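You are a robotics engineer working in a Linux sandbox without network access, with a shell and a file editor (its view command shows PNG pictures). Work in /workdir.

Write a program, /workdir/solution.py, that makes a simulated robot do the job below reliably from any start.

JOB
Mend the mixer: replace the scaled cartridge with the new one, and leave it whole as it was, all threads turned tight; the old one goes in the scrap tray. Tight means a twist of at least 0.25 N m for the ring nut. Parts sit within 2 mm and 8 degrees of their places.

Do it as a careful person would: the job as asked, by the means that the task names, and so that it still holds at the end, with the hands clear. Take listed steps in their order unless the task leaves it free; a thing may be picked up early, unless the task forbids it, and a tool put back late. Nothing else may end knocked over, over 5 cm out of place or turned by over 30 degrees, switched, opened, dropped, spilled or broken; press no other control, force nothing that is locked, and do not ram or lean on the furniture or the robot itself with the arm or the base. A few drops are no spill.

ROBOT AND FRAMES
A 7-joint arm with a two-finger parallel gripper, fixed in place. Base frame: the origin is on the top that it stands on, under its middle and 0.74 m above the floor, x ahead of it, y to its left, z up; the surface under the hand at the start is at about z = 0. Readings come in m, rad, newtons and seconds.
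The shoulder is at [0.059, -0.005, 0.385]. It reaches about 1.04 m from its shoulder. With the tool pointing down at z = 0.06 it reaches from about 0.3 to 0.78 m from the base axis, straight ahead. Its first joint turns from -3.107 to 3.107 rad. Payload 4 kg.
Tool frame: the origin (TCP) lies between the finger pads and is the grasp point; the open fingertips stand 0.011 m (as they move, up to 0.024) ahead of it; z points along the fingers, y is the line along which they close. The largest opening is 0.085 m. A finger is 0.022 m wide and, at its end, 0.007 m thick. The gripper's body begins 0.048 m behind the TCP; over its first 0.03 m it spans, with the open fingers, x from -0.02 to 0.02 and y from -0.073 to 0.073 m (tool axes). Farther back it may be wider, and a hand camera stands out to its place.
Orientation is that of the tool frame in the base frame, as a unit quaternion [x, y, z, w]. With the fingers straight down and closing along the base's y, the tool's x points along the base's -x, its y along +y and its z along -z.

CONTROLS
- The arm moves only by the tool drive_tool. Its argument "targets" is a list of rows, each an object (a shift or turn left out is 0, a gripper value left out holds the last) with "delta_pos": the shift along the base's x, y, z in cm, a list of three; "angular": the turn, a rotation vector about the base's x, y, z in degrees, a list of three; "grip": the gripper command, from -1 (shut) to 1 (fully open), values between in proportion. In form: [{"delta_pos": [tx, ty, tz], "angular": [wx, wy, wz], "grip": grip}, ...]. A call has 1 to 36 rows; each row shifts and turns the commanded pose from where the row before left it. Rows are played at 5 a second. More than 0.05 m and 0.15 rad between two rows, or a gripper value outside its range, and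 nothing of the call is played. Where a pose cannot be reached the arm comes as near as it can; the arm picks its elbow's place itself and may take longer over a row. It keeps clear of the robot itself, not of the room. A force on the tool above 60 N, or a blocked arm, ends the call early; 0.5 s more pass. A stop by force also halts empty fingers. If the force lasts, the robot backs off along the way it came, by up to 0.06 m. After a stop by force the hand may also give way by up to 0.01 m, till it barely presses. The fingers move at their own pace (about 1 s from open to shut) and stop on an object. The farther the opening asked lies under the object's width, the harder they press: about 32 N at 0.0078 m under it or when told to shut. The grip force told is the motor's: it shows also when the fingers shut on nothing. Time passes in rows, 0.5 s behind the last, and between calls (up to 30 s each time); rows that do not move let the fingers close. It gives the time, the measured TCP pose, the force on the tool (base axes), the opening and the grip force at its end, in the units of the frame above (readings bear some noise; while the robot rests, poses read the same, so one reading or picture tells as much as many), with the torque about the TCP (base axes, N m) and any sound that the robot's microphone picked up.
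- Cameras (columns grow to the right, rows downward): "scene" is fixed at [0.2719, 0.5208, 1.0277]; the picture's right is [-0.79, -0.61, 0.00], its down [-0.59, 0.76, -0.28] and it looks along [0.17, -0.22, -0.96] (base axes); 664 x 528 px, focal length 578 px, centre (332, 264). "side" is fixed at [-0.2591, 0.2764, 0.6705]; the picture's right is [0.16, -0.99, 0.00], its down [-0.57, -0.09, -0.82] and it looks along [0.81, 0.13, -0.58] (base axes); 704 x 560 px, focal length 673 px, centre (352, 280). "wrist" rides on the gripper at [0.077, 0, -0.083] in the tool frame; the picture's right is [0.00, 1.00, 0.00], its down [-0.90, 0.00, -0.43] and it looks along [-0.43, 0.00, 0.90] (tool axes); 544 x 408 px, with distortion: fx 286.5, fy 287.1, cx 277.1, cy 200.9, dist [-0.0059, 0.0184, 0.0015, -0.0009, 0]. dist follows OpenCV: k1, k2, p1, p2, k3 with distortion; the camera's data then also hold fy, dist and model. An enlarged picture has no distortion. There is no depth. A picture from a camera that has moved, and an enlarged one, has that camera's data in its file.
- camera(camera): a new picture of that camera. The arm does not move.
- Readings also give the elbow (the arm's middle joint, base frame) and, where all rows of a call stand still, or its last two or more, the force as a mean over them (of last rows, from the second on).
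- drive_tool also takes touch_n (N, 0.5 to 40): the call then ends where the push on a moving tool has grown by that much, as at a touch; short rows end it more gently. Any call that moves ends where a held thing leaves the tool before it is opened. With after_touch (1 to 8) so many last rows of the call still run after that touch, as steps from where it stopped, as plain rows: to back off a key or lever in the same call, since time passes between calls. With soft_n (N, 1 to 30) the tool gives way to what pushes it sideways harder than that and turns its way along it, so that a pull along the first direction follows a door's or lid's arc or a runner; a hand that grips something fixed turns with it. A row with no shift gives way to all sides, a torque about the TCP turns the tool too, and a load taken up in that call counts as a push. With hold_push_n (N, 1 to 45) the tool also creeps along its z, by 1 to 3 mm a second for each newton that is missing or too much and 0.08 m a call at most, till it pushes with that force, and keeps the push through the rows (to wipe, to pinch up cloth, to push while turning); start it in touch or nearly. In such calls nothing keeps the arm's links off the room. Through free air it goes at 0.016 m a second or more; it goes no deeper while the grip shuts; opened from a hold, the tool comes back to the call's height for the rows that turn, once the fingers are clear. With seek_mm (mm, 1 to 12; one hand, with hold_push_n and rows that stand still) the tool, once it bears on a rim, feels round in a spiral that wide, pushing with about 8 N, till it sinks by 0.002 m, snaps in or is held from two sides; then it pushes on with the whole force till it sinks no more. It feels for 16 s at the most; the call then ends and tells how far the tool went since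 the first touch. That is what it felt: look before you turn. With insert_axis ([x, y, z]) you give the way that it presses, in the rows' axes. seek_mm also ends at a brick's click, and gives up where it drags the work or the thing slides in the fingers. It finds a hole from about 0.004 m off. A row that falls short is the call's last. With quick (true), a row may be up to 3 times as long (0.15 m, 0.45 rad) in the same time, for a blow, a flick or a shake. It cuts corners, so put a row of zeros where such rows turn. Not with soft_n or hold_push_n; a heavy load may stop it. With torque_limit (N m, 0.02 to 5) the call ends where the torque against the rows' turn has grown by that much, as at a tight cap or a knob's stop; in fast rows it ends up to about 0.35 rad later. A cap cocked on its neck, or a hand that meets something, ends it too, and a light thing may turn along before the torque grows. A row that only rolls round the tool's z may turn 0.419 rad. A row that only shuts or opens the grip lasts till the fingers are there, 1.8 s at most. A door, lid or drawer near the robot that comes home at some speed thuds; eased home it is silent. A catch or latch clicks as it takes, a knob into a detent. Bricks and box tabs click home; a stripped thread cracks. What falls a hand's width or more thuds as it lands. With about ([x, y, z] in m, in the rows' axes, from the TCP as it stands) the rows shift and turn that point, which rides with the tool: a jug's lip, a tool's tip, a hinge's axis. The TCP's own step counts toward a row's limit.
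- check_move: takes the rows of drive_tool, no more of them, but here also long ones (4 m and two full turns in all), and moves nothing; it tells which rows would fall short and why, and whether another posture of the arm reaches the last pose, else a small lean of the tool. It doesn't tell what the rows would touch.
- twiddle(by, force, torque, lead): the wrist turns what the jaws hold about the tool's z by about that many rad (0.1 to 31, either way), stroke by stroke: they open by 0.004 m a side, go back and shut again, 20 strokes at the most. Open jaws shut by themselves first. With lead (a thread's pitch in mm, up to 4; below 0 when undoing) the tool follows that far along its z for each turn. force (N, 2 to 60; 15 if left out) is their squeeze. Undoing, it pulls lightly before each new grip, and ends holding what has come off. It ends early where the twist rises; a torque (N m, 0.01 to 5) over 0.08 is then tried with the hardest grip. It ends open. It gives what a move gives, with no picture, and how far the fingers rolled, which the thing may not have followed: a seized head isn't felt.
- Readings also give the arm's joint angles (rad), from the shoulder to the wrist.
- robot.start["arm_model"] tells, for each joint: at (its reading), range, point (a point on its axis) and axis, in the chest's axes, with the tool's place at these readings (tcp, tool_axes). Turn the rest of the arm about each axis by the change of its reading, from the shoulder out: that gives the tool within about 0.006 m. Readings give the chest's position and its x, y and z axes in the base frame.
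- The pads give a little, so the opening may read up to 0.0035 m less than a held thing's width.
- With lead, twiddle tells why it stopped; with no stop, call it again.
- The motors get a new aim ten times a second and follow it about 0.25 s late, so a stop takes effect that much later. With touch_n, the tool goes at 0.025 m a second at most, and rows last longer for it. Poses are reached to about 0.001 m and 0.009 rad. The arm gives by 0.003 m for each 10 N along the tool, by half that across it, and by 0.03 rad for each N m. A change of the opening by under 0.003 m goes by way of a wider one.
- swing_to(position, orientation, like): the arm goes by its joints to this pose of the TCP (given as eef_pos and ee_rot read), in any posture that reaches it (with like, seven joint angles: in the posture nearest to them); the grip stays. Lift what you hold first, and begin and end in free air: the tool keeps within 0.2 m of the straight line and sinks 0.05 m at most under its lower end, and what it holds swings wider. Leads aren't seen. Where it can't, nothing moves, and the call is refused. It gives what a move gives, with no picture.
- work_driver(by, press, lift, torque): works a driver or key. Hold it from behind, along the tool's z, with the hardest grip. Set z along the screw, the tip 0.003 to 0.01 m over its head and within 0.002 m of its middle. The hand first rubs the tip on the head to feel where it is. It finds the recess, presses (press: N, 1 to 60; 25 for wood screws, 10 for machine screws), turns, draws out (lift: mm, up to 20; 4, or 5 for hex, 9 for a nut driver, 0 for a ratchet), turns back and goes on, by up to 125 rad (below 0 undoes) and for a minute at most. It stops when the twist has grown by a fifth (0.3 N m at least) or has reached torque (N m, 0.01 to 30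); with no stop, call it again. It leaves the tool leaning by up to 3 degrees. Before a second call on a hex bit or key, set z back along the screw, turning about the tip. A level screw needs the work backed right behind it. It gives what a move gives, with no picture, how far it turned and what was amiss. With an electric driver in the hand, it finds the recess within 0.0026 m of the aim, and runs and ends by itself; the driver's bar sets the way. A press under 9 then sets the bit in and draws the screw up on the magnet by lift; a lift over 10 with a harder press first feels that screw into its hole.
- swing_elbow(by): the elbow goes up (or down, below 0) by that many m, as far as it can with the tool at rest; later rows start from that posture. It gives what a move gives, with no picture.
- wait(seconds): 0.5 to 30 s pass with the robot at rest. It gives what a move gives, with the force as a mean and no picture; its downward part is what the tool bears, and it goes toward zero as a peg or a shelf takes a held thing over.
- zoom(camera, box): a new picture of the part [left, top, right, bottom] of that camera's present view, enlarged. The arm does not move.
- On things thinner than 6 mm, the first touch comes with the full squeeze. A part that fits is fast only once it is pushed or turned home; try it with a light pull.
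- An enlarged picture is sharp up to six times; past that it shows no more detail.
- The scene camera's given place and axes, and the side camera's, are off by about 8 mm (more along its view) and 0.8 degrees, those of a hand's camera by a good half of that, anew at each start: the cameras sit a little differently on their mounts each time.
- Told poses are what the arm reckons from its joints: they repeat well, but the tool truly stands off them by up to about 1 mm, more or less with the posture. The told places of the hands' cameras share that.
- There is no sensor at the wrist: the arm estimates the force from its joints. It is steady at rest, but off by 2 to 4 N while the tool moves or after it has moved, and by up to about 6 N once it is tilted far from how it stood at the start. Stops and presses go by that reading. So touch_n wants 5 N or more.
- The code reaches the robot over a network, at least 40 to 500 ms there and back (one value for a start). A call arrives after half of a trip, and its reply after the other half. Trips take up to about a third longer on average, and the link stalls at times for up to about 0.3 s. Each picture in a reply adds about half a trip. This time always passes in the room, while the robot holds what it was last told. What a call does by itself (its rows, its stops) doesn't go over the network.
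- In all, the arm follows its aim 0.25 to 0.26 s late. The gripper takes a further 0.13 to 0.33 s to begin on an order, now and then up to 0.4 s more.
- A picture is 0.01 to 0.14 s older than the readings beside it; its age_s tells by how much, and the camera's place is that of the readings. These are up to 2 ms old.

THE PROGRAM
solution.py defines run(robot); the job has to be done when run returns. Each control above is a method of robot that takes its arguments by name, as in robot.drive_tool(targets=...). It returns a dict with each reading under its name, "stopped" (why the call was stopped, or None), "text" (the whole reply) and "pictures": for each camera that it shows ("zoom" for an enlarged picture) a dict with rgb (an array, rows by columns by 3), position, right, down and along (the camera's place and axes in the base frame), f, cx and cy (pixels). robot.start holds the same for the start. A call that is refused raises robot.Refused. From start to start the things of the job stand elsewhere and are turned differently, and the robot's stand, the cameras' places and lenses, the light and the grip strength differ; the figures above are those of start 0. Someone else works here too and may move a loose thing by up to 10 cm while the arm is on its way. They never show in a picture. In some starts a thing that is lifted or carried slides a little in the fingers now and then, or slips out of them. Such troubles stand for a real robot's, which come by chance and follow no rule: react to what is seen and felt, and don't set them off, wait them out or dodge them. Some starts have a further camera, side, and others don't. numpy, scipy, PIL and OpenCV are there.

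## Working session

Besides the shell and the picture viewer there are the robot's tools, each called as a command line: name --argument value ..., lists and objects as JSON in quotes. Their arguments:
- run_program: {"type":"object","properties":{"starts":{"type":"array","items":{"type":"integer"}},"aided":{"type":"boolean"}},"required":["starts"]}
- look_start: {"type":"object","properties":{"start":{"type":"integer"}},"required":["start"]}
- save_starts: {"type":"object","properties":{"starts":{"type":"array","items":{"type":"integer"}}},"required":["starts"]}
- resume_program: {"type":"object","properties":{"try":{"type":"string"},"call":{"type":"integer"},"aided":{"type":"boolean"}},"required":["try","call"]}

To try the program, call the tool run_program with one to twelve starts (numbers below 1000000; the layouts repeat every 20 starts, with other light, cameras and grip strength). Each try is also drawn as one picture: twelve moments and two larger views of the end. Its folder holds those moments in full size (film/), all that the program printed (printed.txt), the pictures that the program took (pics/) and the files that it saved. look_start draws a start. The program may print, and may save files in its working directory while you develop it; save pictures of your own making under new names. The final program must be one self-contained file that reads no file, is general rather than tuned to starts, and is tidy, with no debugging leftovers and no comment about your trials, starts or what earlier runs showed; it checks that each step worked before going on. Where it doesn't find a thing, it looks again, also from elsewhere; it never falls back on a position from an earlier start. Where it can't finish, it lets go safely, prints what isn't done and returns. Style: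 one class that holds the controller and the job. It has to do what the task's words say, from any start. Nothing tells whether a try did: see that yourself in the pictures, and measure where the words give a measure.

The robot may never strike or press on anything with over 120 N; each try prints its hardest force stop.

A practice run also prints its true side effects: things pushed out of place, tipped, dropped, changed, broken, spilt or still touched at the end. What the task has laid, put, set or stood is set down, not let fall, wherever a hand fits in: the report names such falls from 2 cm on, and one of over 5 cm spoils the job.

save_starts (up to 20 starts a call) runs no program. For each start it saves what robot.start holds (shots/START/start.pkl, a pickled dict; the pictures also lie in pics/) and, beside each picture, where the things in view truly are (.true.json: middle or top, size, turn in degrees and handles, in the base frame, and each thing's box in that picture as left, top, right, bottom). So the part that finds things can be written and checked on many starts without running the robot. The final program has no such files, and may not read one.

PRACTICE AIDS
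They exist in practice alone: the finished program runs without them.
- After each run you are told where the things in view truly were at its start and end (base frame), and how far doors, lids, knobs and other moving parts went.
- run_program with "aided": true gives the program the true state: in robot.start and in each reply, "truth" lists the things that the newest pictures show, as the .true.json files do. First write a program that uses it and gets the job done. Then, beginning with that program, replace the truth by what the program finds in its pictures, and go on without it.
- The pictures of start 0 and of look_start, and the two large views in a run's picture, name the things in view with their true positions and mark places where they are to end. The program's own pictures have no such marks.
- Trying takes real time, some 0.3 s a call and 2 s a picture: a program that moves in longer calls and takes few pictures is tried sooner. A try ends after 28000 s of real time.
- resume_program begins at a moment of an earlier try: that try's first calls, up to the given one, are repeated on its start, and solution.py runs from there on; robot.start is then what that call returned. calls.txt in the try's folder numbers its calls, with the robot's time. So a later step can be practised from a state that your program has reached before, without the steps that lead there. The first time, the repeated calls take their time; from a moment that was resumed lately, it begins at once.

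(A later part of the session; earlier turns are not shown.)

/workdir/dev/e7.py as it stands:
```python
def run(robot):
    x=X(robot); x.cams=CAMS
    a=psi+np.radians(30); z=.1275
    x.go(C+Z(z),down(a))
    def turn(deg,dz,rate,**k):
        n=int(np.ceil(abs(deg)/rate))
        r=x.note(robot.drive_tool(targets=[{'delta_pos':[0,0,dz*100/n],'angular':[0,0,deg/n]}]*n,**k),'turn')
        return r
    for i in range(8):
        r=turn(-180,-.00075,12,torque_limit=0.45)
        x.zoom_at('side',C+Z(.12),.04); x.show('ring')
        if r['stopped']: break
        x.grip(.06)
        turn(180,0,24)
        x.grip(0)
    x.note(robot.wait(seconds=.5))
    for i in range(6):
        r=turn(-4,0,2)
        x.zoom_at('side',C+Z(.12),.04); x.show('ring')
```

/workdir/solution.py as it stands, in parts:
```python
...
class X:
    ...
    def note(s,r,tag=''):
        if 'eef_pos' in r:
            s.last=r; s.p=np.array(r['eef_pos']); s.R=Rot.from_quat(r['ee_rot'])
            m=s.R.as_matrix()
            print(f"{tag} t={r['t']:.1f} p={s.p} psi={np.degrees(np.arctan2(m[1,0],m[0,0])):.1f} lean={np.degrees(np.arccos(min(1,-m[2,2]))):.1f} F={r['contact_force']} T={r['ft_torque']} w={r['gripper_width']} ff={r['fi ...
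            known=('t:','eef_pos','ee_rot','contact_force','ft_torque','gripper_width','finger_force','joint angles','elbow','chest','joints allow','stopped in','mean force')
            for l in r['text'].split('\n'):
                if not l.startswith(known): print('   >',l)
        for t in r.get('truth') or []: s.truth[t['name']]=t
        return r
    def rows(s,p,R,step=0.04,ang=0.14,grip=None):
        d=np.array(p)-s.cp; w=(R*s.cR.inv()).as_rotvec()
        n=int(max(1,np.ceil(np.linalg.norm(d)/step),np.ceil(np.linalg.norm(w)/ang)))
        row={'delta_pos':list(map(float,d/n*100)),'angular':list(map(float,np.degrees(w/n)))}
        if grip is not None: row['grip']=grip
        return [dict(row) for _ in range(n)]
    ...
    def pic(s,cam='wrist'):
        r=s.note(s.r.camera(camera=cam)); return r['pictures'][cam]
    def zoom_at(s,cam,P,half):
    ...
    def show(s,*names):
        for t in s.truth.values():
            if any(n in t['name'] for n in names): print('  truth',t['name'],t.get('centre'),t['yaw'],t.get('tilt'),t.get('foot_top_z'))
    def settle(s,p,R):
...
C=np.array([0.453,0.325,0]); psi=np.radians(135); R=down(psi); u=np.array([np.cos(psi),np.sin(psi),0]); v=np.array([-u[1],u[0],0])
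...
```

View /workdir/pics/m.png

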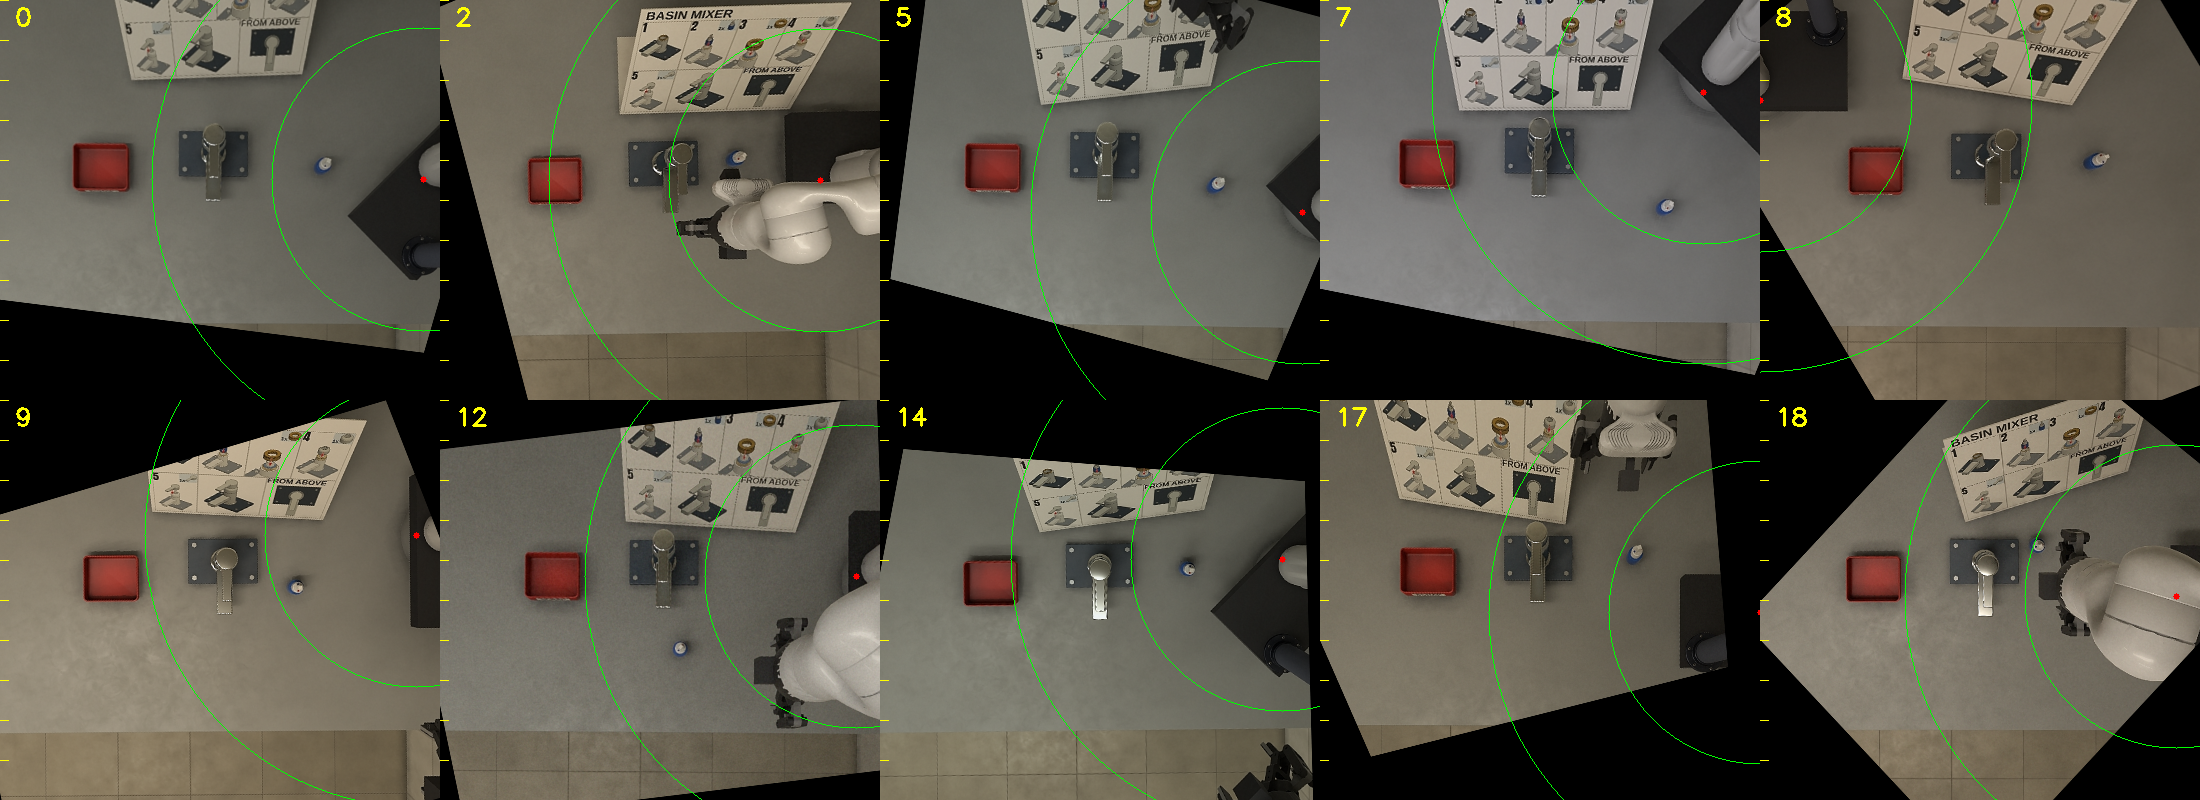

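```bash
cd /workdir; cat > dev/aided.py <<'EOF'
import pickle
import numpy as np, cv2
from scipy.spatial.transform import Rotation as Rot
np.set_printoptions(precision=4,suppress=True,linewidth=200)
UP=np.array([0,0,1.]); SHOULDER=np.array([.06,0,.385]); HAND=.3095
def wrap(a): return (a+np.pi)%(2*np.pi)-np.pi
def flat(a): return np.array([np.cos(a),np.sin(a),0])
def spin(a): return Rot.from_rotvec([0,0,a])
def down(psi,lean=0): return spin(psi)*Rot.from_rotvec([np.pi,0,0])*Rot.from_rotvec([0,lean,0])
def heading(r):
    y=r.apply([0,1,0]); return np.arctan2(y[0],-y[1])
def azim(p): return np.arctan2(p[1],p[0]-.06)
SEAT={'lever':.130,'dome':.098,'nut':.099,'old':.075,'new':.075}
GRIP={'lever':.024,'dome':.024,'nut':.024,'old':.083,'new':.083}
WID={'lever':.047,'dome':.052,'nut':.0465,'old':.009,'new':.009}
TN={'lever':'tap lever','dome':'dome cover','nut':'ring nut','old':'scaled cartridge','new':'new cartridge','tray':'mixer scrap'}
class Job:
    def __init__(s,robot):
        s.robot=robot; s.truth={}; s.shots=[]; s.take(robot.start,'start'); s.aim=(s.pos,s.rot); s.held=None; s.cam=robot.start['pictures']['wrist']
    def take(s,r,tag):
        if 'eef_pos' in r:
            s.last=r; s.pos=np.array(r['eef_pos']); s.rot=Rot.from_quat(r['ee_rot']); s.width=r['gripper_width']
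            known=('t:','eef_pos','ee_rot','contact_force','ft_torque','gripper_width','finger_force','joint angles','elbow','chest','joints allow','mean force','stopped in')
            extra=[l for l in r['text'].split('\n') if not l.startswith(known)]
            st=r['stopped'] or ''
            st='touch' if 'changed by as much' in st else st
            print(f"{tag} t={r['t']:.1f} p={s.pos} psi={np.degrees(heading(s.rot)):.1f} F={r['contact_force']} Tz={r['ft_torque'][2]} w={s.width} q={np.round(r['joint angles'],2)} {st} {extra or ''}")
        for t in r.get('truth') or []: s.truth[t['name']]=t
        return r
    def shot(s,tag,point=None,half=None,camera='wrist'):
        if point is None:
            r=s.robot.camera(camera=camera); p=r['pictures'][camera]
        else:
            d=s.rot.inv().apply(point-s.pos)-[.077,0,-.083]; z=d@[-.43,0,.903]; u=277+286.5*d[1]/z; v=201+287*(d@[-.903,0,-.43])/z; h=287*half/z
            h=min(h,203); u=np.clip(u,h*4/3,544-h*4/3); v=np.clip(v,h,408-h)
            r=s.robot.zoom(camera='wrist',box=[int(u-h*4/3),int(v-h),int(u+h*4/3),int(v+h)]); p=r['pictures']['zoom']
        s.take(r,'pic')
        q=dict(p); q['rgb']=cv2.imencode('.png',p['rgb'])[1]
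        s.shots.append(dict(tag=tag,pic=q,pos=s.pos,quat=s.rot.as_quat(),width=s.width,truth=r.get('truth'),held=s.held and s.held[0],t=s.last['t']))
        print('SHOT',tag,[(t['name'],t['centre'],t['yaw'],t['tilt']) for t in r.get('truth') or [] if s.held and t['name']==TN[s.held[0]]])
    def go(s,pos,rot=None,step=.04,turn=.14,opening=None,tag='go',**k):
        p0,r0=s.aim; rot=r0 if rot is None else rot; pos=np.array(pos,float)
        j7=s.last['joint angles'][6]
        y0=azim(p0)+j7+wrap(heading(r0)-azim(p0)-j7); y1=azim(pos)+wrap(heading(rot)-azim(pos))
        a=spin(-y0)*r0; b=(spin(-y1)*rot*a.inv()).as_rotvec()
        n=int(max(1,np.ceil(np.linalg.norm(pos-p0)/step),np.ceil(np.hypot(y1-y0,np.linalg.norm(b))/turn)))
        way=[(p0+(pos-p0)*f,spin(y0+(y1-y0)*f)*Rot.from_rotvec(b*f)*a) for f in np.linspace(0,1,n+1)]
        for i in range(0,n,36):
            part=way[i:i+37]
            rows=[{'delta_pos':((q[0]-p[0])*100).tolist(),'angular':(q[1]*p[1].inv()).as_rotvec(degrees=True).tolist()} for p,q in zip(part,part[1:])]
            if opening is not None: rows[0]['grip']=opening/.0425-1
            r=s.take(s.robot.drive_tool(targets=rows,**k),tag); s.aim=part[-1]
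            if r['stopped'] or 'out of reach' in r['text']:
                if 'on the row' in (r['stopped'] or ''):
                    d=pos-p0; f=np.clip((s.pos-p0)@d/max(d@d,1e-12),0,1); s.aim=(p0+d*f,way[int(round(f*n))][1])
                else: s.aim=(s.pos,s.rot)
                if 'touch_n' not in k and 'torque_limit' not in k or (r['stopped'] and 'asked' not in r['stopped']):
                    print('TROUBLE',r['text']); s.shot('trouble'); s.shot('trouble',camera='scene'); s.take(s.robot.wait(seconds=3),'wait'); s.shot('trouble',camera='scene'); raise RuntimeError('stopped')
                return False
        return True
    def align(s,pos,rot,tol=.0005):
        for i in range(4):
            d=pos-s.pos; w=(rot*s.rot.inv()).as_rotvec()
            if np.linalg.norm(d[:2])<tol and abs(d[2])<.001 and np.linalg.norm(w)<.008: break
            s.take(s.robot.drive_tool(targets=[{'delta_pos':(d*80).tolist(),'angular':np.degrees(w*.8).tolist()},{'delta_pos':[0,0,0]}]),'fix')
        s.aim=(pos,rot)
    def fingers(s,w): s.take(s.robot.drive_tool(targets=[{'grip':w/.0425-1}]),'grip')
    def true(s,name):
        t=s.truth[TN[name]]; yaw=np.radians(t['yaw']-90); p=np.array(t.get('centre',t.get('top')))
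        if name=='lever': p=p-.0333*flat(yaw)
        if name!='tray': p[2]=t['foot_top_z'][0]
        return p,yaw
    def reach(s,p,r): return np.linalg.norm(p-HAND*r.apply(UP)-SHOULDER)
    def hop(s,pos,rot,z,opening=None):
        p=s.aim[0]
        if p[2]<z-.001: s.go([p[0],p[1],z])
        s.go([pos[0],pos[1],z],rot,opening=opening)
        if abs(pos[2]-z)>.001: s.go(pos,rot)
    def spot(s):
        best=None
        for uu in np.arange(0,.3,.01):
            for vv in np.arange(-.25,.25,.01):
                p=s.C+uu*s.u+vv*s.v; r=np.hypot(p[0]-.06,p[1])
                if not .4<r<.66 or np.hypot(max(uu-.11,0),vv)<.14: continue
                if any(np.linalg.norm((p-q)[:2])<(.18 if n=='tray' else .13) for n,q in s.at.items()): continue
                c=np.hypot(uu-.15,vv)+abs(r-.5)*.5
                if best is None or c<best[0]: best=(c,p)
        return best[1]
    def grab(s,name,p,rot):
        s.go(p+GRIP[name]*UP,rot,step=.025); s.align(p+GRIP[name]*UP,rot); s.fingers(0); s.held=(name,)
        s.shot('gripped '+name,s.pos+s.rot.apply([0,0,.03 if name in('old','new') else .005]),.05)
    def lift(s,z):
        p=s.aim[0]; s.go(p+.03*UP,step=.005); s.go([p[0],p[1],z])
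    def put(s,name,p,rot,z):
        s.hop(p+(GRIP[name]+.012)*UP,rot,z)
        s.shot('inhand '+name,s.pos+s.rot.apply([0,0,.03 if name in('old','new') else .005]),.05)
        s.go(p+(GRIP[name]-.008)*UP,step=.002,touch_n=6)
        s.fingers(min(.085,WID[name]+.025)); s.held=None
        s.go(p+(GRIP[name]+.06)*UP); s.at[name]=p
        s.shot('parked '+name,p+(.04 if name in('old','new') else .015)*UP,.06)
    def fetch(s,name):
        p=s.at[name]; a=azim(p); r=np.hypot(p[0]-.06,p[1])
        lean=np.arcsin((r-np.clip(r,.31,.67))/HAND)
        rot=down(s.psi if name!='new' else a,lean)
        s.hop(p+.2*UP-(.03*flat(a) if r>.7 else 0),rot,.22,opening=.085)
        s.shot('search '+name); p,yaw=s.true(name); print('FOUND',name,p,np.degrees(yaw),'moved',np.linalg.norm(p-s.at[name]))
        a=azim(p); r=np.hypot(p[0]-.06,p[1]); psi=s.psi; lean=0; k=0
        if name=='lever': psi=yaw
        if name=='new':
            c=[]
            for k in range(4):
                for l in range(-30,36,3):
                    psi=yaw+k*np.pi/2; rr=down(psi,np.radians(l))
                    if abs(wrap(psi-a))<2.2 and abs(wrap(s.psi+k*np.pi/2-azim(s.C)))<2.4 and .29<s.reach(p+.083*UP,rr)<.71 and s.reach(s.C+.2*UP,down(s.psi+k*np.pi/2,np.radians(l)))<.71: c.append((abs(l)+abs(wrap(psi-a)),k,l))
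            _,k,l=min(c); psi=yaw+k*np.pi/2; lean=np.radians(l)
        rot=down(psi,lean)
        s.go(p+(GRIP[name]+.06)*UP,rot,opening=min(.085,WID[name]+.03))
        s.shot('near '+name,p+(.04 if name=='new' else .015)*UP,.06); p2,yaw2=s.true(name); print('NEAR moved',np.linalg.norm(p2-p))
        s.grab(name,p2,rot); s.lift(.22 if name=='new' else .2); del s.at[name]
        return (down(s.psi+k*np.pi/2,lean) if name in('new','lever') else rot)
    def mount(s,name,rot):
        z={'new':.12,'nut':.16,'dome':.16,'lever':.16}[name]+GRIP[name]
        s.hop(s.C+z*UP,rot,max(z,s.aim[0][2])); s.align(s.C+z*UP,rot)
        s.shot('inhand '+name,s.pos+s.rot.apply([0,0,.03 if name in('old','new') else .005]),.05)
        s.go(s.C+(SEAT[name]+GRIP[name]-.004)*UP,step=.003,touch_n=12,tag='insert')
        s.fingers(WID[name]+.02); s.held=None
        s.go(s.C+.2*UP); s.shot('seated '+name,s.C+.125*UP,.045); print('SEATED',name,s.truth[TN[name]])
    def strokes(s,sign):
        a=azim(s.C); z=.123 if sign>0 else .1275
        s.go(s.C+.2*UP,down(a-sign*np.pi/2),opening=.06); s.go(s.C+z*UP); s.align(s.C+z*UP,s.aim[1])
        for i in range(10):
            s.fingers(0); z+=sign*.00075
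            k={'torque_limit':.4} if sign<0 else {}
            ok=s.go(s.C+z*UP,down(a+sign*np.pi/2),turn=.2,tag='turn',**k)
            if sign>0 and i>3:
                z0=s.pos[2]; s.go(s.C+(z+.004)*UP,step=.002,tag='pull')
                if s.pos[2]-z0>.002: return
                s.go(s.C+z*UP)
            if not ok:
                for j in range(8):
                    s.go(s.aim[0],spin(-.025)*s.aim[1],tag='snug')
                    if s.last['ft_torque'][2]>.55: break
                s.fingers(.065); s.go(s.C+.2*UP); s.shot('tight nut',s.C+.125*UP,.045); print('SEATED',s.truth['ring nut']); return
            s.fingers(.06); s.go(s.C+z*UP,down(a-sign*np.pi/2),turn=.4,tag='back')
        raise RuntimeError('nut')
    def run(s):
        s.C,s.psi=s.true('dome'); s.C[2]=0; s.u=flat(s.psi); s.v=flat(s.psi+np.pi/2); R=down(s.psi)
        s.at={n:s.true(n)[0] for n in('tray','new')}
        s.go(s.C+.36*UP,R); s.take(s.robot.swing_elbow(by=.3),'elbow'); s.aim=(s.pos,s.rot)
        s.shot('high'); s.shot('scene',camera='scene')
        a=azim(s.C)
        for d in (-2,-.7,.7,2):
            s.go(s.C+.22*UP,down(a+d),turn=.14); s.take(s.robot.wait(seconds=.5),'wait'); s.shot('calib',s.C+.03*UP,.115)
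        s.go(s.C+.2*UP,R)
        for name in('lever','dome'):
            s.hop(s.C+.19*UP,R,.2,opening=.08); s.shot('mounted '+name,s.C+.125*UP,.045)
            s.grab(name,s.C+SEAT[name]*UP,R); s.lift(.2); s.put(name,s.spot(),R,.2)
        s.hop(s.C+.2*UP,R,.2); s.shot('mounted nut',s.C+.125*UP,.045)
        s.strokes(1); s.held=('nut',); s.lift(.2); s.put('nut',s.spot(),R,.2)
        s.hop(s.C+.22*UP,R,.22,opening=.04); s.shot('mounted old',s.C+.125*UP,.045); s.shot('scene',camera='scene')
        T=s.true('tray')[0]; T=T-.025*flat(azim(T)); r=np.hypot(T[0]-.06,T[1]); lean=np.arcsin(max(0,r-.69)/HAND)
        s.grab('old',s.C+.075*UP,down(s.psi,lean)); s.lift(.215)
        s.hop(T+.15*UP,down(azim(T),lean),.215); s.shot('tray'); T2=s.true('tray')[0]; print('TRAY moved',np.linalg.norm(T2-s.at['tray']))
        s.put('old',T2-.025*flat(azim(T2)),down(azim(T),lean),.15)
        for name in('new','nut','dome','lever'):
            s.mount(name,s.fetch(name))
            if name=='nut': s.strokes(-1)
        s.go(s.C+.3*UP)
def run(robot):
    j=Job(robot)
    try: j.run()
    except Exception as e:
        import traceback; traceback.print_exc()
    pickle.dump(j.shots,open('shots.pkl','wb'))
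    print('.'*3000)
EOF
cp dev/aided.py solution.py; sed -i "s/    print('.'\*3000)//" solution.py
```

```text
(no output)
```

run_program --starts '[1,2,8,17]' --aided true

```text
start 1: the program ran to its end; ended at 464 s after 242 calls; force stops 0; side effects: none; picture: runs/012_start1/film.png
truly, at the start (base frame, m): new cartridge middle [0.3, 0.04, 0.04], turned -171.0 degrees; tap lever middle [0.45, -0.007, 0.146], turned 180.0 degrees; dome cover middle [0.45, -0.04, 0.114], turned 180.0 degrees; mixer scrap top [0.72, 0.0, 0.004], turned 180.0 degrees
truly, at the end (base frame, m): new cartridge middle [0.451, -0.04, 0.114], turned -180.0 degrees; tap lever middle [0.451, -0.007, 0.146], turned -180.0 degrees; dome cover middle [0.45, -0.04, 0.115], turned 179.0 degrees; scaled cartridge middle [0.696, 0.0, 0.044], turned 90.0 degrees; mixer scrap top [0.72, 0.0, 0.004], turned -180.0 degrees; leaflet middle [0.36, -0.293, 0.133], turned 169.0 degrees; scrap tray middle [0.72, 0.0, 0.018], turned -180.0 degrees
4] psi=90.1 F=[0.2, -0.1, 0.5] Tz=-0.14 w=0.0724 q=[-0.47  0.51 -0.5   1.95  0.34  0.77  1.34]  
go t=433.6 p=[0.5106 0.2004 0.2192] psi=90.1 F=[-0.1, 0.3, 0.3] Tz=0.0 w=0.0853 q=[ 0.13  0.69 -0.46  1.6   0.36  0.95  0.86]  
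go t=434.7 p=[0.5099 0.1998 0.1995] psi=90.2 F=[-0.1, 1.4, -0.1] Tz=0.23 w=0.0853 q=[ 0.14  0.71 -0.45  1.62  0.37  0.89  0.84]  
SHOT search lever []
FOUND lever [0.511  0.2007 0.    ] 90.0 moved 0.0012206555615735723
go t=437.0 p=[0.5122 0.2014 0.0837] psi=90.2 F=[0.4, 0.5, 0.5] Tz=0.12 w=0.0772 q=[ 0.2   0.91 -0.35  1.68  0.47  0.64  0.77]  
SHOT near lever []
NEAR moved 0.0
go t=439.3 p=[0.5119 0.2009 0.0243] psi=90.2 F=[0.6, 1.1, 1.2] Tz=0.16 w=0.0772 q=[ 0.24  1.03 -0.29  1.67  0.51  0.52  0.73]  
fix t=440.7 p=[0.5115 0.2008 0.0242] psi=90.2 F=[0.6, 0.5, 0.4] Tz=0.11 w=0.0772 q=[ 0.24  1.02 -0.29  1.67  0.51  0.52  0.73]  
fix t=442.1 p=[0.5107 0.2005 0.0242] psi=89.6 F=[1.1, 0.5, 0.6] Tz=0.05 w=0.0772 q=[ 0.24  1.02 -0.28  1.68  0.51  0.52  0.72]  
grip t=444.6 p=[0.5108 0.2004 0.0242] psi=89.6 F=[0.2, -0.1, 3.4] Tz=0.08 w=0.0467 q=[ 0.24  1.02 -0.29  1.68  0.51  0.52  0.72]  
SHOT gripped lever [('tap lever', [0.511, 0.234, 0.016], -180.0, 0)]
go t=447.5 p=[0.5107 0.1999 0.054 ] psi=89.6 F=[0.3, 0.3, -1.6] Tz=-0.16 w=0.0467 q=[ 0.22  0.96 -0.31  1.68  0.49  0.57  0.74]  
go t=449.4 p=[0.5107 0.2    0.2006] psi=89.6 F=[0.2, -0.2, -0.7] Tz=-0.09 w=0.0467 q=[ 0.14  0.71 -0.45  1.62  0.37  0.89  0.84]  
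go t=451.8 p=[ 0.4495 -0.0405  0.1996] psi=89.6 F=[0.8, 0.3, -1.6] Tz=-0.09 w=0.0467 q=[-0.45  0.55 -0.48  1.97  0.38  0.71  1.3 ]  
go t=453.0 p=[ 0.4497 -0.0401  0.1833] psi=89.6 F=[0.9, -1.3, 0.5] Tz=0.17 w=0.0467 q=[-0.43  0.58 -0.46  1.99  0.4   0.66  1.28]  
SHOT inhand lever [('tap lever', [0.45, -0.007, 0.175], -180.0, 0)]
insert t=457.6 p=[ 0.45   -0.0405  0.1553] psi=89.6 F=[-0.2, 0.8, 1.7] Tz=0.2 w=0.0467 q=[-0.4   0.63 -0.42  2.01  0.45  0.59  1.24] touch 
grip t=459.4 p=[ 0.4501 -0.0405  0.1552] psi=89.6 F=[0.2, 1.0, 0.8] Tz=0.14 w=0.0672 q=[-0.4   0.63 -0.42  2.01  0.45  0.59  1.24]  
go t=461.0 p=[ 0.4498 -0.0405  0.2004] psi=89.6 F=[0.9, 0.2, 0.8] Tz=-0.13 w=0.0672 q=[-0.45  0.55 -0.48  1.97  0.38  0.71  1.3 ]  
SHOT seated lever []
SEATED lever {'name': 'tap lever', 'centre': [0.451, -0.007, 0.146], 'size': [0.047, 0.113, 0.031], 'yaw': -180.0, 'tilt': 0, 'foot_top_z': [0.13, 0.162]}
go t=463.4 p=[ 0.4496 -0.0401  0.3003] psi=89.6 F=[-0.1, 0.0, 1.2] Tz=-0.05 w=0.0672 q=[-0.54  0.38 -0.58  1.83  0.24  1.    1.42]

start 2: the program ran to its end; ended at 369 s after 236 calls; force stops 0; side effects: none; picture: runs/012_start2/film.png
truly, at the start (base frame, m): new cartridge middle [0.003, -0.229, 0.04], turned 134.0 degrees; tap lever middle [0.043, -0.4, 0.146], turned 90.0 degrees; dome cover middle [0.01, -0.4, 0.114], turned 90.0 degrees; mixer scrap top [0.05, -0.67, 0.004], turned 90.0 degrees; scrap tray middle [0.05, -0.67, 0.018], turned 90.0 degrees
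truly, at the end (base frame, m): new cartridge middle [0.011, -0.4, 0.114], turned 90.0 degrees; tap lever middle [0.044, -0.4, 0.146], turned 89.0 degrees; dome cover middle [0.01, -0.4, 0.114], turned 90.0 degrees; scaled cartridge middle [0.051, -0.645, 0.044], turned -1.0 degrees; mixer scrap top [0.05, -0.67, 0.004], turned 90.0 degrees; leaflet middle [-0.213, -0.296, 0.133], turned 91.0 degrees; scrap tray middle [0.05, -0.67, 0.018], turned 90.0 degrees
1  1.93  0.48  0.76  1.24]  
SHOT seated dome []
SEATED dome {'name': 'dome cover', 'centre': [0.01, -0.4, 0.114], 'size': [0.052, 0.052, 0.032], 'yaw': 90.0, 'tilt': 0, 'foot_top_z': [0.098, 0.13]}
go t=346.9 p=[ 0.0095 -0.3995  0.2201] psi=0.0 F=[-0.3, 0.6, 0.5] Tz=-0.15 w=0.0725 q=[-2.15  0.56 -0.64  1.91  0.45  0.81  1.27]  
go t=348.9 p=[ 0.25   -0.4599  0.2196] psi=-0.0 F=[-0.4, -0.4, -2.7] Tz=-0.06 w=0.0851 q=[-1.54  0.72 -0.59  1.58  0.46  0.98  0.8 ]  
go t=349.7 p=[ 0.2494 -0.4599  0.1999] psi=0.0 F=[-1.7, 1.0, -0.7] Tz=-0.04 w=0.0851 q=[-1.53  0.75 -0.57  1.6   0.48  0.93  0.79]  
SHOT search lever []
FOUND lever [ 0.2497 -0.46    0.    ] 0.0 moved 0.00030000000000002247
go t=351.2 p=[ 0.2499 -0.4597  0.0835] psi=0.0 F=[-0.4, -0.4, -1.0] Tz=-0.14 w=0.0773 q=[-1.45  0.94 -0.44  1.66  0.58  0.68  0.71]  
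SHOT near lever []
NEAR moved 0.0
go t=352.6 p=[ 0.2501 -0.4598  0.0234] psi=0.0 F=[-0.1, 0.3, -0.9] Tz=-0.02 w=0.0773 q=[-1.42  1.05 -0.39  1.66  0.65  0.56  0.65]  
grip t=354.7 p=[ 0.2496 -0.4598  0.0236] psi=0.0 F=[-1.0, 0.4, -1.5] Tz=-0.2 w=0.0467 q=[-1.42  1.05 -0.39  1.66  0.65  0.56  0.65]  
SHOT gripped lever [('tap lever', [0.283, -0.46, 0.016], 89.0, 0)]
go t=356.7 p=[ 0.2493 -0.4596  0.0539] psi=0.0 F=[-0.8, -0.4, -2.7] Tz=-0.31 w=0.0467 q=[-1.44  0.99 -0.42  1.67  0.62  0.62  0.67]  
go t=358.2 p=[ 0.2488 -0.4596  0.2   ] psi=0.0 F=[-1.1, 0.5, -2.4] Tz=-0.09 w=0.0467 q=[-1.53  0.75 -0.58  1.61  0.48  0.93  0.78]  
go t=360.2 p=[ 0.01   -0.3992  0.2   ] psi=0.0 F=[0.1, -0.8, -2.4] Tz=-0.18 w=0.0467 q=[-2.13  0.6  -0.61  1.94  0.48  0.76  1.24]  
go t=361.0 p=[ 0.0103 -0.3997  0.1831] psi=0.0 F=[-1.2, 1.4, -3.1] Tz=-0.1 w=0.0467 q=[-2.1   0.62 -0.58  1.95  0.51  0.72  1.21]  
SHOT inhand lever [('tap lever', [0.044, -0.399, 0.175], 89.0, 0)]
insert t=364.3 p=[ 0.0096 -0.3999  0.1547] psi=0.0 F=[0.2, 3.2, 9.2] Tz=0.05 w=0.0467 q=[-2.08  0.68 -0.55  1.97  0.58  0.65  1.16]  
grip t=366.5 p=[ 0.0096 -0.3998  0.1547] psi=0.0 F=[-0.2, 1.6, -0.2] Tz=0.0 w=0.0672 q=[-2.08  0.68 -0.55  1.97  0.57  0.65  1.16]  
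go t=367.6 p=[ 0.0104 -0.3996  0.2002] psi=0.0 F=[-0.5, -0.4, -0.8] Tz=-0.19 w=0.0672 q=[-2.13  0.6  -0.62  1.94  0.49  0.76  1.23]  
SHOT seated lever []
SEATED lever {'name': 'tap lever', 'centre': [0.044, -0.4, 0.146], 'size': [0.047, 0.113, 0.031], 'yaw': 89.0, 'tilt': 1, 'foot_top_z': [0.129, 0.163]}
go t=369.1 p=[ 0.0101 -0.3997  0.3007] psi=0.0 F=[-0.4, -0.1, -0.1] Tz=-0.19 w=0.0672 q=[-2.23  0.44 -0.74  1.79  0.34  1.04  1.36]

start 8: the program ran to its end; ended at 440 s after 241 calls; force stops 0; side effects: none; picture: runs/012_start8/film.png
truly, at the start (base frame, m): new cartridge middle [0.226, 0.805, 0.04], turned 21.0 degrees; tap lever middle [0.244, 0.55, 0.146], turned 90.0 degrees; dome cover middle [0.21, 0.55, 0.114], turned 90.0 degrees; mixer scrap top [0.25, 0.28, 0.004], turned 90.0 degrees; leaflet middle [-0.042, 0.566, 0.133], turned 81.0 degrees
truly, at the end (base frame, m): new cartridge middle [0.21, 0.55, 0.114], turned 90.0 degrees; tap lever middle [0.243, 0.55, 0.146], turned 90.0 degrees; dome cover middle [0.21, 0.55, 0.114], turned 90.0 degrees; scaled cartridge middle [0.236, 0.259, 0.044], turned 145.0 degrees; mixer scrap top [0.25, 0.28, 0.004], turned 90.0 degrees; leaflet middle [-0.042, 0.566, 0.133], turned 81.0 degrees; scrap tray middle [0.25, 0.28, 0.018], turned 90.0 degrees
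.2099 0.5492 0.2204] psi=0.1 F=[-0.1, 0.2, -1.4] Tz=-0.14 w=0.072 q=[ 0.9   0.95 -0.86  1.28  0.71  1.22 -1.78]  
go t=413.3 p=[0.3789 0.4193 0.2198] psi=0.1 F=[1.0, 0.6, -1.2] Tz=-0.06 w=0.0853 q=[ 0.44  0.89 -0.92  1.46  0.74  1.15 -1.47]  
go t=414.3 p=[0.3798 0.4197 0.1999] psi=0.0 F=[0.8, -0.4, -1.1] Tz=-0.11 w=0.0853 q=[ 0.45  0.92 -0.89  1.48  0.75  1.11 -1.48]  
SHOT search lever []
FOUND lever [0.3797 0.42   0.    ] 0.0 moved 0.00030000000000002247
go t=416.7 p=[0.3792 0.4191 0.0839] psi=0.0 F=[0.3, 0.0, -0.4] Tz=-0.2 w=0.0773 q=[ 0.5   1.09 -0.77  1.54  0.9   0.9  -1.59]  
SHOT near lever []
NEAR moved 0.0
go t=418.8 p=[0.3789 0.4193 0.024 ] psi=0.0 F=[-0.6, -2.1, -0.4] Tz=-0.18 w=0.0773 q=[ 0.53  1.18 -0.7   1.53  0.97  0.8  -1.63]  
fix t=420.0 p=[0.3797 0.42   0.0241] psi=0.0 F=[-0.5, -2.3, -0.7] Tz=-0.18 w=0.0773 q=[ 0.53  1.18 -0.7   1.53  0.97  0.8  -1.63]  
grip t=422.4 p=[0.3797 0.42   0.0242] psi=-0.0 F=[0.0, -2.3, -0.3] Tz=-0.18 w=0.0468 q=[ 0.53  1.18 -0.7   1.53  0.97  0.8  -1.63]  
SHOT gripped lever [('tap lever', [0.413, 0.42, 0.016], 90.0, 0)]
go t=424.9 p=[0.3804 0.4199 0.0539] psi=-0.0 F=[0.0, 0.8, -2.0] Tz=-0.21 w=0.0468 q=[ 0.52  1.13 -0.73  1.54  0.93  0.84 -1.6 ]  
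go t=426.5 p=[0.3798 0.4192 0.1996] psi=0.0 F=[0.2, 1.3, -3.7] Tz=-0.09 w=0.0468 q=[ 0.45  0.92 -0.89  1.48  0.75  1.11 -1.48]  
go t=428.5 p=[0.2107 0.5506 0.1997] psi=-0.0 F=[0.5, -1.0, -3.2] Tz=-0.1 w=0.0468 q=[ 0.9   0.98 -0.85  1.3   0.74  1.18 -1.8 ]  
go t=429.5 p=[0.2096 0.5505 0.1835] psi=0.1 F=[0.7, -0.1, -1.2] Tz=-0.16 w=0.0468 q=[ 0.91  1.   -0.83  1.32  0.75  1.15 -1.81]  
fix t=430.7 p=[0.2098 0.5502 0.184 ] psi=0.0 F=[0.4, -0.2, -1.5] Tz=-0.12 w=0.0468 q=[ 0.91  0.99 -0.83  1.32  0.75  1.15 -1.81]  
SHOT inhand lever [('tap lever', [0.244, 0.551, 0.176], 90.0, 0)]
insert t=434.5 p=[0.2091 0.5501 0.155 ] psi=0.1 F=[-2.8, -2.9, 8.1] Tz=-0.07 w=0.0468 q=[ 0.91  1.03 -0.8   1.34  0.77  1.09 -1.82]  
grip t=436.7 p=[0.2091 0.5501 0.155 ] psi=0.1 F=[0.5, -0.8, 0.3] Tz=-0.05 w=0.0668 q=[ 0.92  1.03 -0.8   1.34  0.77  1.09 -1.82]  
go t=438.0 p=[0.2102 0.5497 0.2005] psi=0.1 F=[1.4, 0.5, -2.6] Tz=-0.34 w=0.0668 q=[ 0.91  0.96 -0.82  1.31  0.71  1.17 -1.78]  
SHOT seated lever []
SEATED lever {'name': 'tap lever', 'centre': [0.243, 0.55, 0.146], 'size': [0.047, 0.113, 0.031], 'yaw': 90.0, 'tilt': 0, 'foot_top_z': [0.131, 0.162]}
go t=439.9 p=[0.2106 0.5496 0.3007] psi=0.1 F=[-0.4, -0.3, -2.6] Tz=-0.02 w=0.0668 q=[ 0.91  0.86 -0.88  1.17  0.64  1.39 -1.71]

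start 17: the program ran to its end; ended at 354 s after 238 calls; force stops 0; side effects: none; picture: runs/012_start17/film.png
truly, at the start (base frame, m): new cartridge middle [0.191, 0.313, 0.04], turned 108.0 degrees; tap lever middle [0.156, 0.55, 0.146], turned -90.0 degrees; dome cover middle [0.19, 0.55, 0.114], turned -90.0 degrees; mixer scrap top [0.15, 0.82, 0.004], turned -90.0 degrees; leaflet middle [0.401, 0.675, 0.133], turned -99.0 degrees
truly, at the end (base frame, m): new cartridge middle [0.19, 0.55, 0.114], turned -90.0 degrees; tap lever middle [0.022, 0.365, 0.016], turned -163.0 degrees; ring nut middle [0.19, 0.55, 0.108], turned 81.0 degrees; dome cover middle [0.19, 0.55, 0.115], turned -85.0 degrees; scaled cartridge middle [0.148, 0.796, 0.044], turned 174.0 degrees; mixer scrap top [0.15, 0.82, 0.004], turned -90.0 degrees; leaflet middle [0.401, 0.675, 0.133], turned -99.0 degrees; scrap tray middle [0.15, 0.82, 0.018], turned -90.0 degrees
17  1.07 -1.31  1.56  1.05  1.35  0.55]  
go t=335.1 p=[-0.0502  0.4894  0.1998] psi=-179.8 F=[-0.4, 0.9, -0.1] Tz=-0.27 w=0.0852 q=[ 1.17  1.09 -1.28  1.57  1.08  1.31  0.54]  
SHOT search lever []
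FOUND lever [-0.0507  0.49    0.    ] -180.0 moved 0.00070000000000002
go t=336.4 p=[-0.0509  0.4903  0.0839] psi=-179.8 F=[0.3, -1.2, -0.7] Tz=-0.03 w=0.0772 q=[ 1.21  1.26 -1.15  1.63  1.26  1.15  0.44]  
SHOT near lever []
NEAR moved 0.0
go t=337.7 p=[-0.0503  0.4895  0.0235] psi=-179.9 F=[0.8, 1.6, -0.2] Tz=-0.13 w=0.0772 q=[ 1.23  1.36 -1.07  1.62  1.36  1.07  0.4 ]  
fix t=338.6 p=[-0.0508  0.4905  0.0244] psi=-179.9 F=[1.0, 0.4, -0.7] Tz=-0.11 w=0.0772 q=[ 1.23  1.36 -1.07  1.62  1.36  1.08  0.4 ]  
fix t=339.6 p=[-0.0507  0.4904  0.0243] psi=-179.9 F=[1.2, 0.5, -0.8] Tz=-0.12 w=0.0772 q=[ 1.23  1.36 -1.07  1.62  1.36  1.08  0.4 ]  
grip t=341.7 p=[-0.0505  0.4896  0.0244] psi=-179.9 F=[1.0, 0.2, -0.4] Tz=-0.09 w=0.0468 q=[ 1.23  1.36 -1.07  1.62  1.36  1.07  0.4 ]  
SHOT gripped lever [('tap lever', [-0.085, 0.49, 0.016], -90.0, 0)]
go t=343.6 p=[-0.0506  0.4896  0.054 ] psi=-179.9 F=[1.5, 1.8, -2.0] Tz=-0.25 w=0.0468 q=[ 1.22  1.31 -1.1   1.63  1.31  1.1   0.42]  
go t=344.9 p=[-0.0509  0.4897  0.2005] psi=-179.9 F=[0.3, 1.1, -2.5] Tz=-0.25 w=0.0468 q=[ 1.17  1.09 -1.29  1.58  1.08  1.32  0.53]  
go t=346.9 p=[0.1898 0.5498 0.1994] psi=-179.9 F=[-1.0, 1.0, -1.9] Tz=-0.24 w=0.0468 q=[ 0.81  1.18 -1.3   1.32  1.12  1.42  1.1 ]  
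go t=347.7 p=[0.1894 0.55   0.1842] psi=-179.9 F=[-0.2, 0.7, -0.6] Tz=-0.2 w=0.0468 q=[ 0.81  1.2  -1.28  1.34  1.14  1.4   1.09]  
fix t=348.6 p=[0.1901 0.5497 0.1837] psi=-179.9 F=[0.3, 0.7, -1.3] Tz=-0.2 w=0.0468 q=[ 0.81  1.2  -1.28  1.34  1.14  1.39  1.09]  
SHOT inhand lever [('tap lever', [0.157, 0.547, 0.171], -85.0, 5)]
insert t=350.4 p=[0.1906 0.5503 0.1793] psi=-179.9 F=[-0.2, -0.5, 0.8] Tz=-0.03 w=0.0468 q=[ 0.81  1.21 -1.27  1.34  1.14  1.38  1.09] touch 
grip t=351.7 p=[0.1906 0.5503 0.1793] psi=-179.9 F=[0.5, -0.2, 0.9] Tz=-0.07 w=0.0668 q=[ 0.81  1.21 -1.27  1.34  1.14  1.38  1.09]  
go t=352.5 p=[0.1909 0.55   0.2005] psi=-179.9 F=[0.6, 0.3, -0.7] Tz=-0.26 w=0.0668 q=[ 0.81  1.17 -1.29  1.32  1.11  1.41  1.11]  
SHOT seated lever []
SEATED lever {'name': 'tap lever', 'centre': [0.022, 0.365, 0.016], 'size': [0.047, 0.113, 0.031], 'yaw': -163.0, 'tilt': 0, 'foot_top_z': [0.0, 0.031]}
go t=353.9 p=[0.1904 0.5501 0.3002] psi=-179.8 F=[0.3, 0.6, -0.2] Tz=-0.15 w=0.0668 q=[ 0.83  1.05 -1.35  1.18  1.01  1.58  1.19]
```

```bash
cd /workdir; for s in 1 2 8 17; do echo == $s; grep -h 'inhand\|gripped\|moved\|TROUBLE\|heard\|^insert\|^snug\|torque grew\|^pull' runs/012_start$s/printed.txt | grep -v 'moved 0.0$\|moved 0.00' | sed 's/q=\[[^]]*\]//' | cut -c1-150; done | grep -v '^SHOT gripped' | awk '/== 2/{f=0} /== 1$|== 17/{f=1} f'; ls runs/012_start17; python3 - <<'EOF'
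import pickle,cv2,numpy as np
S=pickle.load(open('runs/012_start17/shots.pkl','rb'))
ims=[]
for s in S:
    if s['tag'].startswith(('inhand','gripped')):
        im=cv2.imdecode(s['pic']['rgb'],1)[:,:,::-1].copy(); im=cv2.resize(im,(400,300)); cv2.putText(im,s['tag'],(3,14),0,.5,(0,255,255)); ims.append(im)
while len(ims)%5: ims.append(ims[0]*0)
cv2.imwrite('pics/m.png',np.vstack([np.hstack(ims[i:i+5]) for i in range(0,len(ims),5)]))
EOF
```

```text
== 1
SHOT inhand lever [('tap lever', [0.511, 0.234, 0.028], 180.0, 1)]
go t=69.0 p=[ 0.4501 -0.0401  0.1523] psi=90.0 F=[0.6, -0.1, 0.1] Tz=-0.13 w=0.0524   ['heard: pop']
SHOT inhand dome [('dome cover', [0.39, 0.25, 0.028], 180.0, 0)]
pull t=155.7 p=[ 0.4494 -0.0397  0.1229] psi=84.4 F=[0.6, 2.6, -5.3] Tz=-0.05 w=0.0459   
pull t=170.2 p=[ 0.4496 -0.0399  0.1231] psi=84.3 F=[-0.7, -0.2, -8.1] Tz=0.09 w=0.0459   
pull t=184.2 p=[ 0.4497 -0.0401  0.1258] psi=84.1 F=[-0.6, -0.3, -0.1] Tz=-0.14 w=0.0459   
SHOT inhand nut [('ring nut', [0.64, 0.169, 0.019], 10.0, 0)]
SHOT inhand old [('scaled cartridge', [0.695, 0.0, 0.056], 90.0, 0)]
SHOT inhand new [('new cartridge', [0.45, -0.041, 0.16], -180.0, 1)]
insert t=263.4 p=[ 0.4509 -0.0401  0.1578] psi=0.1 F=[-1.8, -0.1, 7.5] Tz=0.16 w=0.0089   
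SHOT inhand nut [('ring nut', [0.451, -0.04, 0.169], 10.0, 0)]
insert t=302.6 p=[ 0.4491 -0.0401  0.1272] psi=90.0 F=[1.2, -0.2, 2.8] Tz=0.11 w=0.0459  touch 
turn t=388.0 p=[ 0.4496 -0.0398  0.1277] psi=71.0 F=[0.4, 0.7, 0.5] Tz=-0.18 w=0.0459  stopped in row 3: the torque grew by the amount asked; the comm
snug t=389.2 p=[ 0.4496 -0.0399  0.1277] psi=70.6 F=[0.4, -1.2, 1.1] Tz=0.46 w=0.0459   
snug t=390.4 p=[ 0.4496 -0.0398  0.1276] psi=69.4 F=[-0.6, 1.3, 1.0] Tz=0.58 w=0.0459   
SHOT inhand dome [('dome cover', [0.451, -0.04, 0.176], 180.0, 0)]
insert t=426.3 p=[ 0.4508 -0.0398  0.139 ] psi=90.2 F=[0.7, 0.1, 2.3] Tz=0.16 w=0.0524  touch 
SHOT inhand lever [('tap lever', [0.45, -0.007, 0.175], -180.0, 0)]
insert t=457.6 p=[ 0.45   -0.0405  0.1553] psi=89.6 F=[-0.2, 0.8, 1.7] Tz=0.2 w=0.0467  touch 
== 17
SHOT inhand lever [('tap lever', [-0.084, 0.49, 0.028], -90.0, 1)]
go t=49.4 p=[0.1898 0.5495 0.1527] psi=-179.9 F=[1.6, 0.8, -0.7] Tz=-0.12 w=0.0524   ['heard: pop']
SHOT inhand dome [('dome cover', [-0.051, 0.619, 0.027], -90.0, 0)]
pull t=118.0 p=[0.1889 0.5509 0.1237] psi=166.8 F=[-0.5, 6.7, -4.9] Tz=-0.08 w=0.046   
pull t=130.4 p=[0.189  0.5509 0.1235] psi=166.9 F=[0.3, 7.3, -6.9] Tz=-0.24 w=0.046   
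pull t=143.8 p=[0.189  0.5502 0.1267] psi=167.0 F=[-0.4, 1.4, 0.0] Tz=-0.17 w=0.046   
SHOT inhand nut [('ring nut', [0.061, 0.409, 0.019], 101.0, 0)]
SHOT inhand old [('scaled cartridge', [0.148, 0.796, 0.055], 174.0, 0)]
SHOT inhand new [('new cartridge', [0.189, 0.55, 0.16], -90.0, 0)]
insert t=200.4 p=[0.1902 0.5497 0.1581] psi=179.9 F=[-0.9, -1.3, 8.6] Tz=-0.13 w=0.0088   
FOUND nut [0.06 0.41 0.  ] 11.0 moved 2.776424787817943e-16
SHOT inhand nut [('ring nut', [0.191, 0.55, 0.168], 101.0, 0)]
insert t=226.2 p=[0.1892 0.5501 0.1275] psi=-179.7 F=[-0.1, -0.3, -0.4] Tz=-0.16 w=0.046  touch 
turn t=299.9 p=[0.1896 0.5492 0.1271] psi=136.4 F=[-0.7, 0.6, -1.4] Tz=-0.09 w=0.046  stopped in row 4: the torque grew by the amount asked; the comma
snug t=300.7 p=[0.1897 0.5492 0.1271] psi=136.2 F=[0.0, 1.1, -0.8] Tz=0.48 w=0.046   
snug t=301.5 p=[0.1896 0.5493 0.127 ] psi=135.3 F=[-0.3, 2.2, -1.0] Tz=0.52 w=0.046   
snug t=302.2 p=[0.1896 0.5492 0.127 ] psi=133.9 F=[-0.4, 1.7, -0.3] Tz=0.63 w=0.0464   
FOUND dome [-0.05  0.62  0.  ] -180.0 moved 1.1123893155135927e-16
SHOT inhand dome [('dome cover', [0.19, 0.55, 0.176], -90.0, 0)]
insert t=329.2 p=[0.1901 0.5505 0.14  ] psi=179.9 F=[0.8, 1.2, -0.8] Tz=-0.26 w=0.0524  touch 
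SHOT inhand lever [('tap lever', [0.157, 0.547, 0.171], -85.0, 5)]
insert t=350.4 p=[0.1906 0.5503 0.1793] psi=-179.9 F=[-0.2, -0.5, 0.8] Tz=-0.03 w=0.0468  touch 
calls.txt
film
film.png
pics
printed.txt
shots.pkl
solution.py
```

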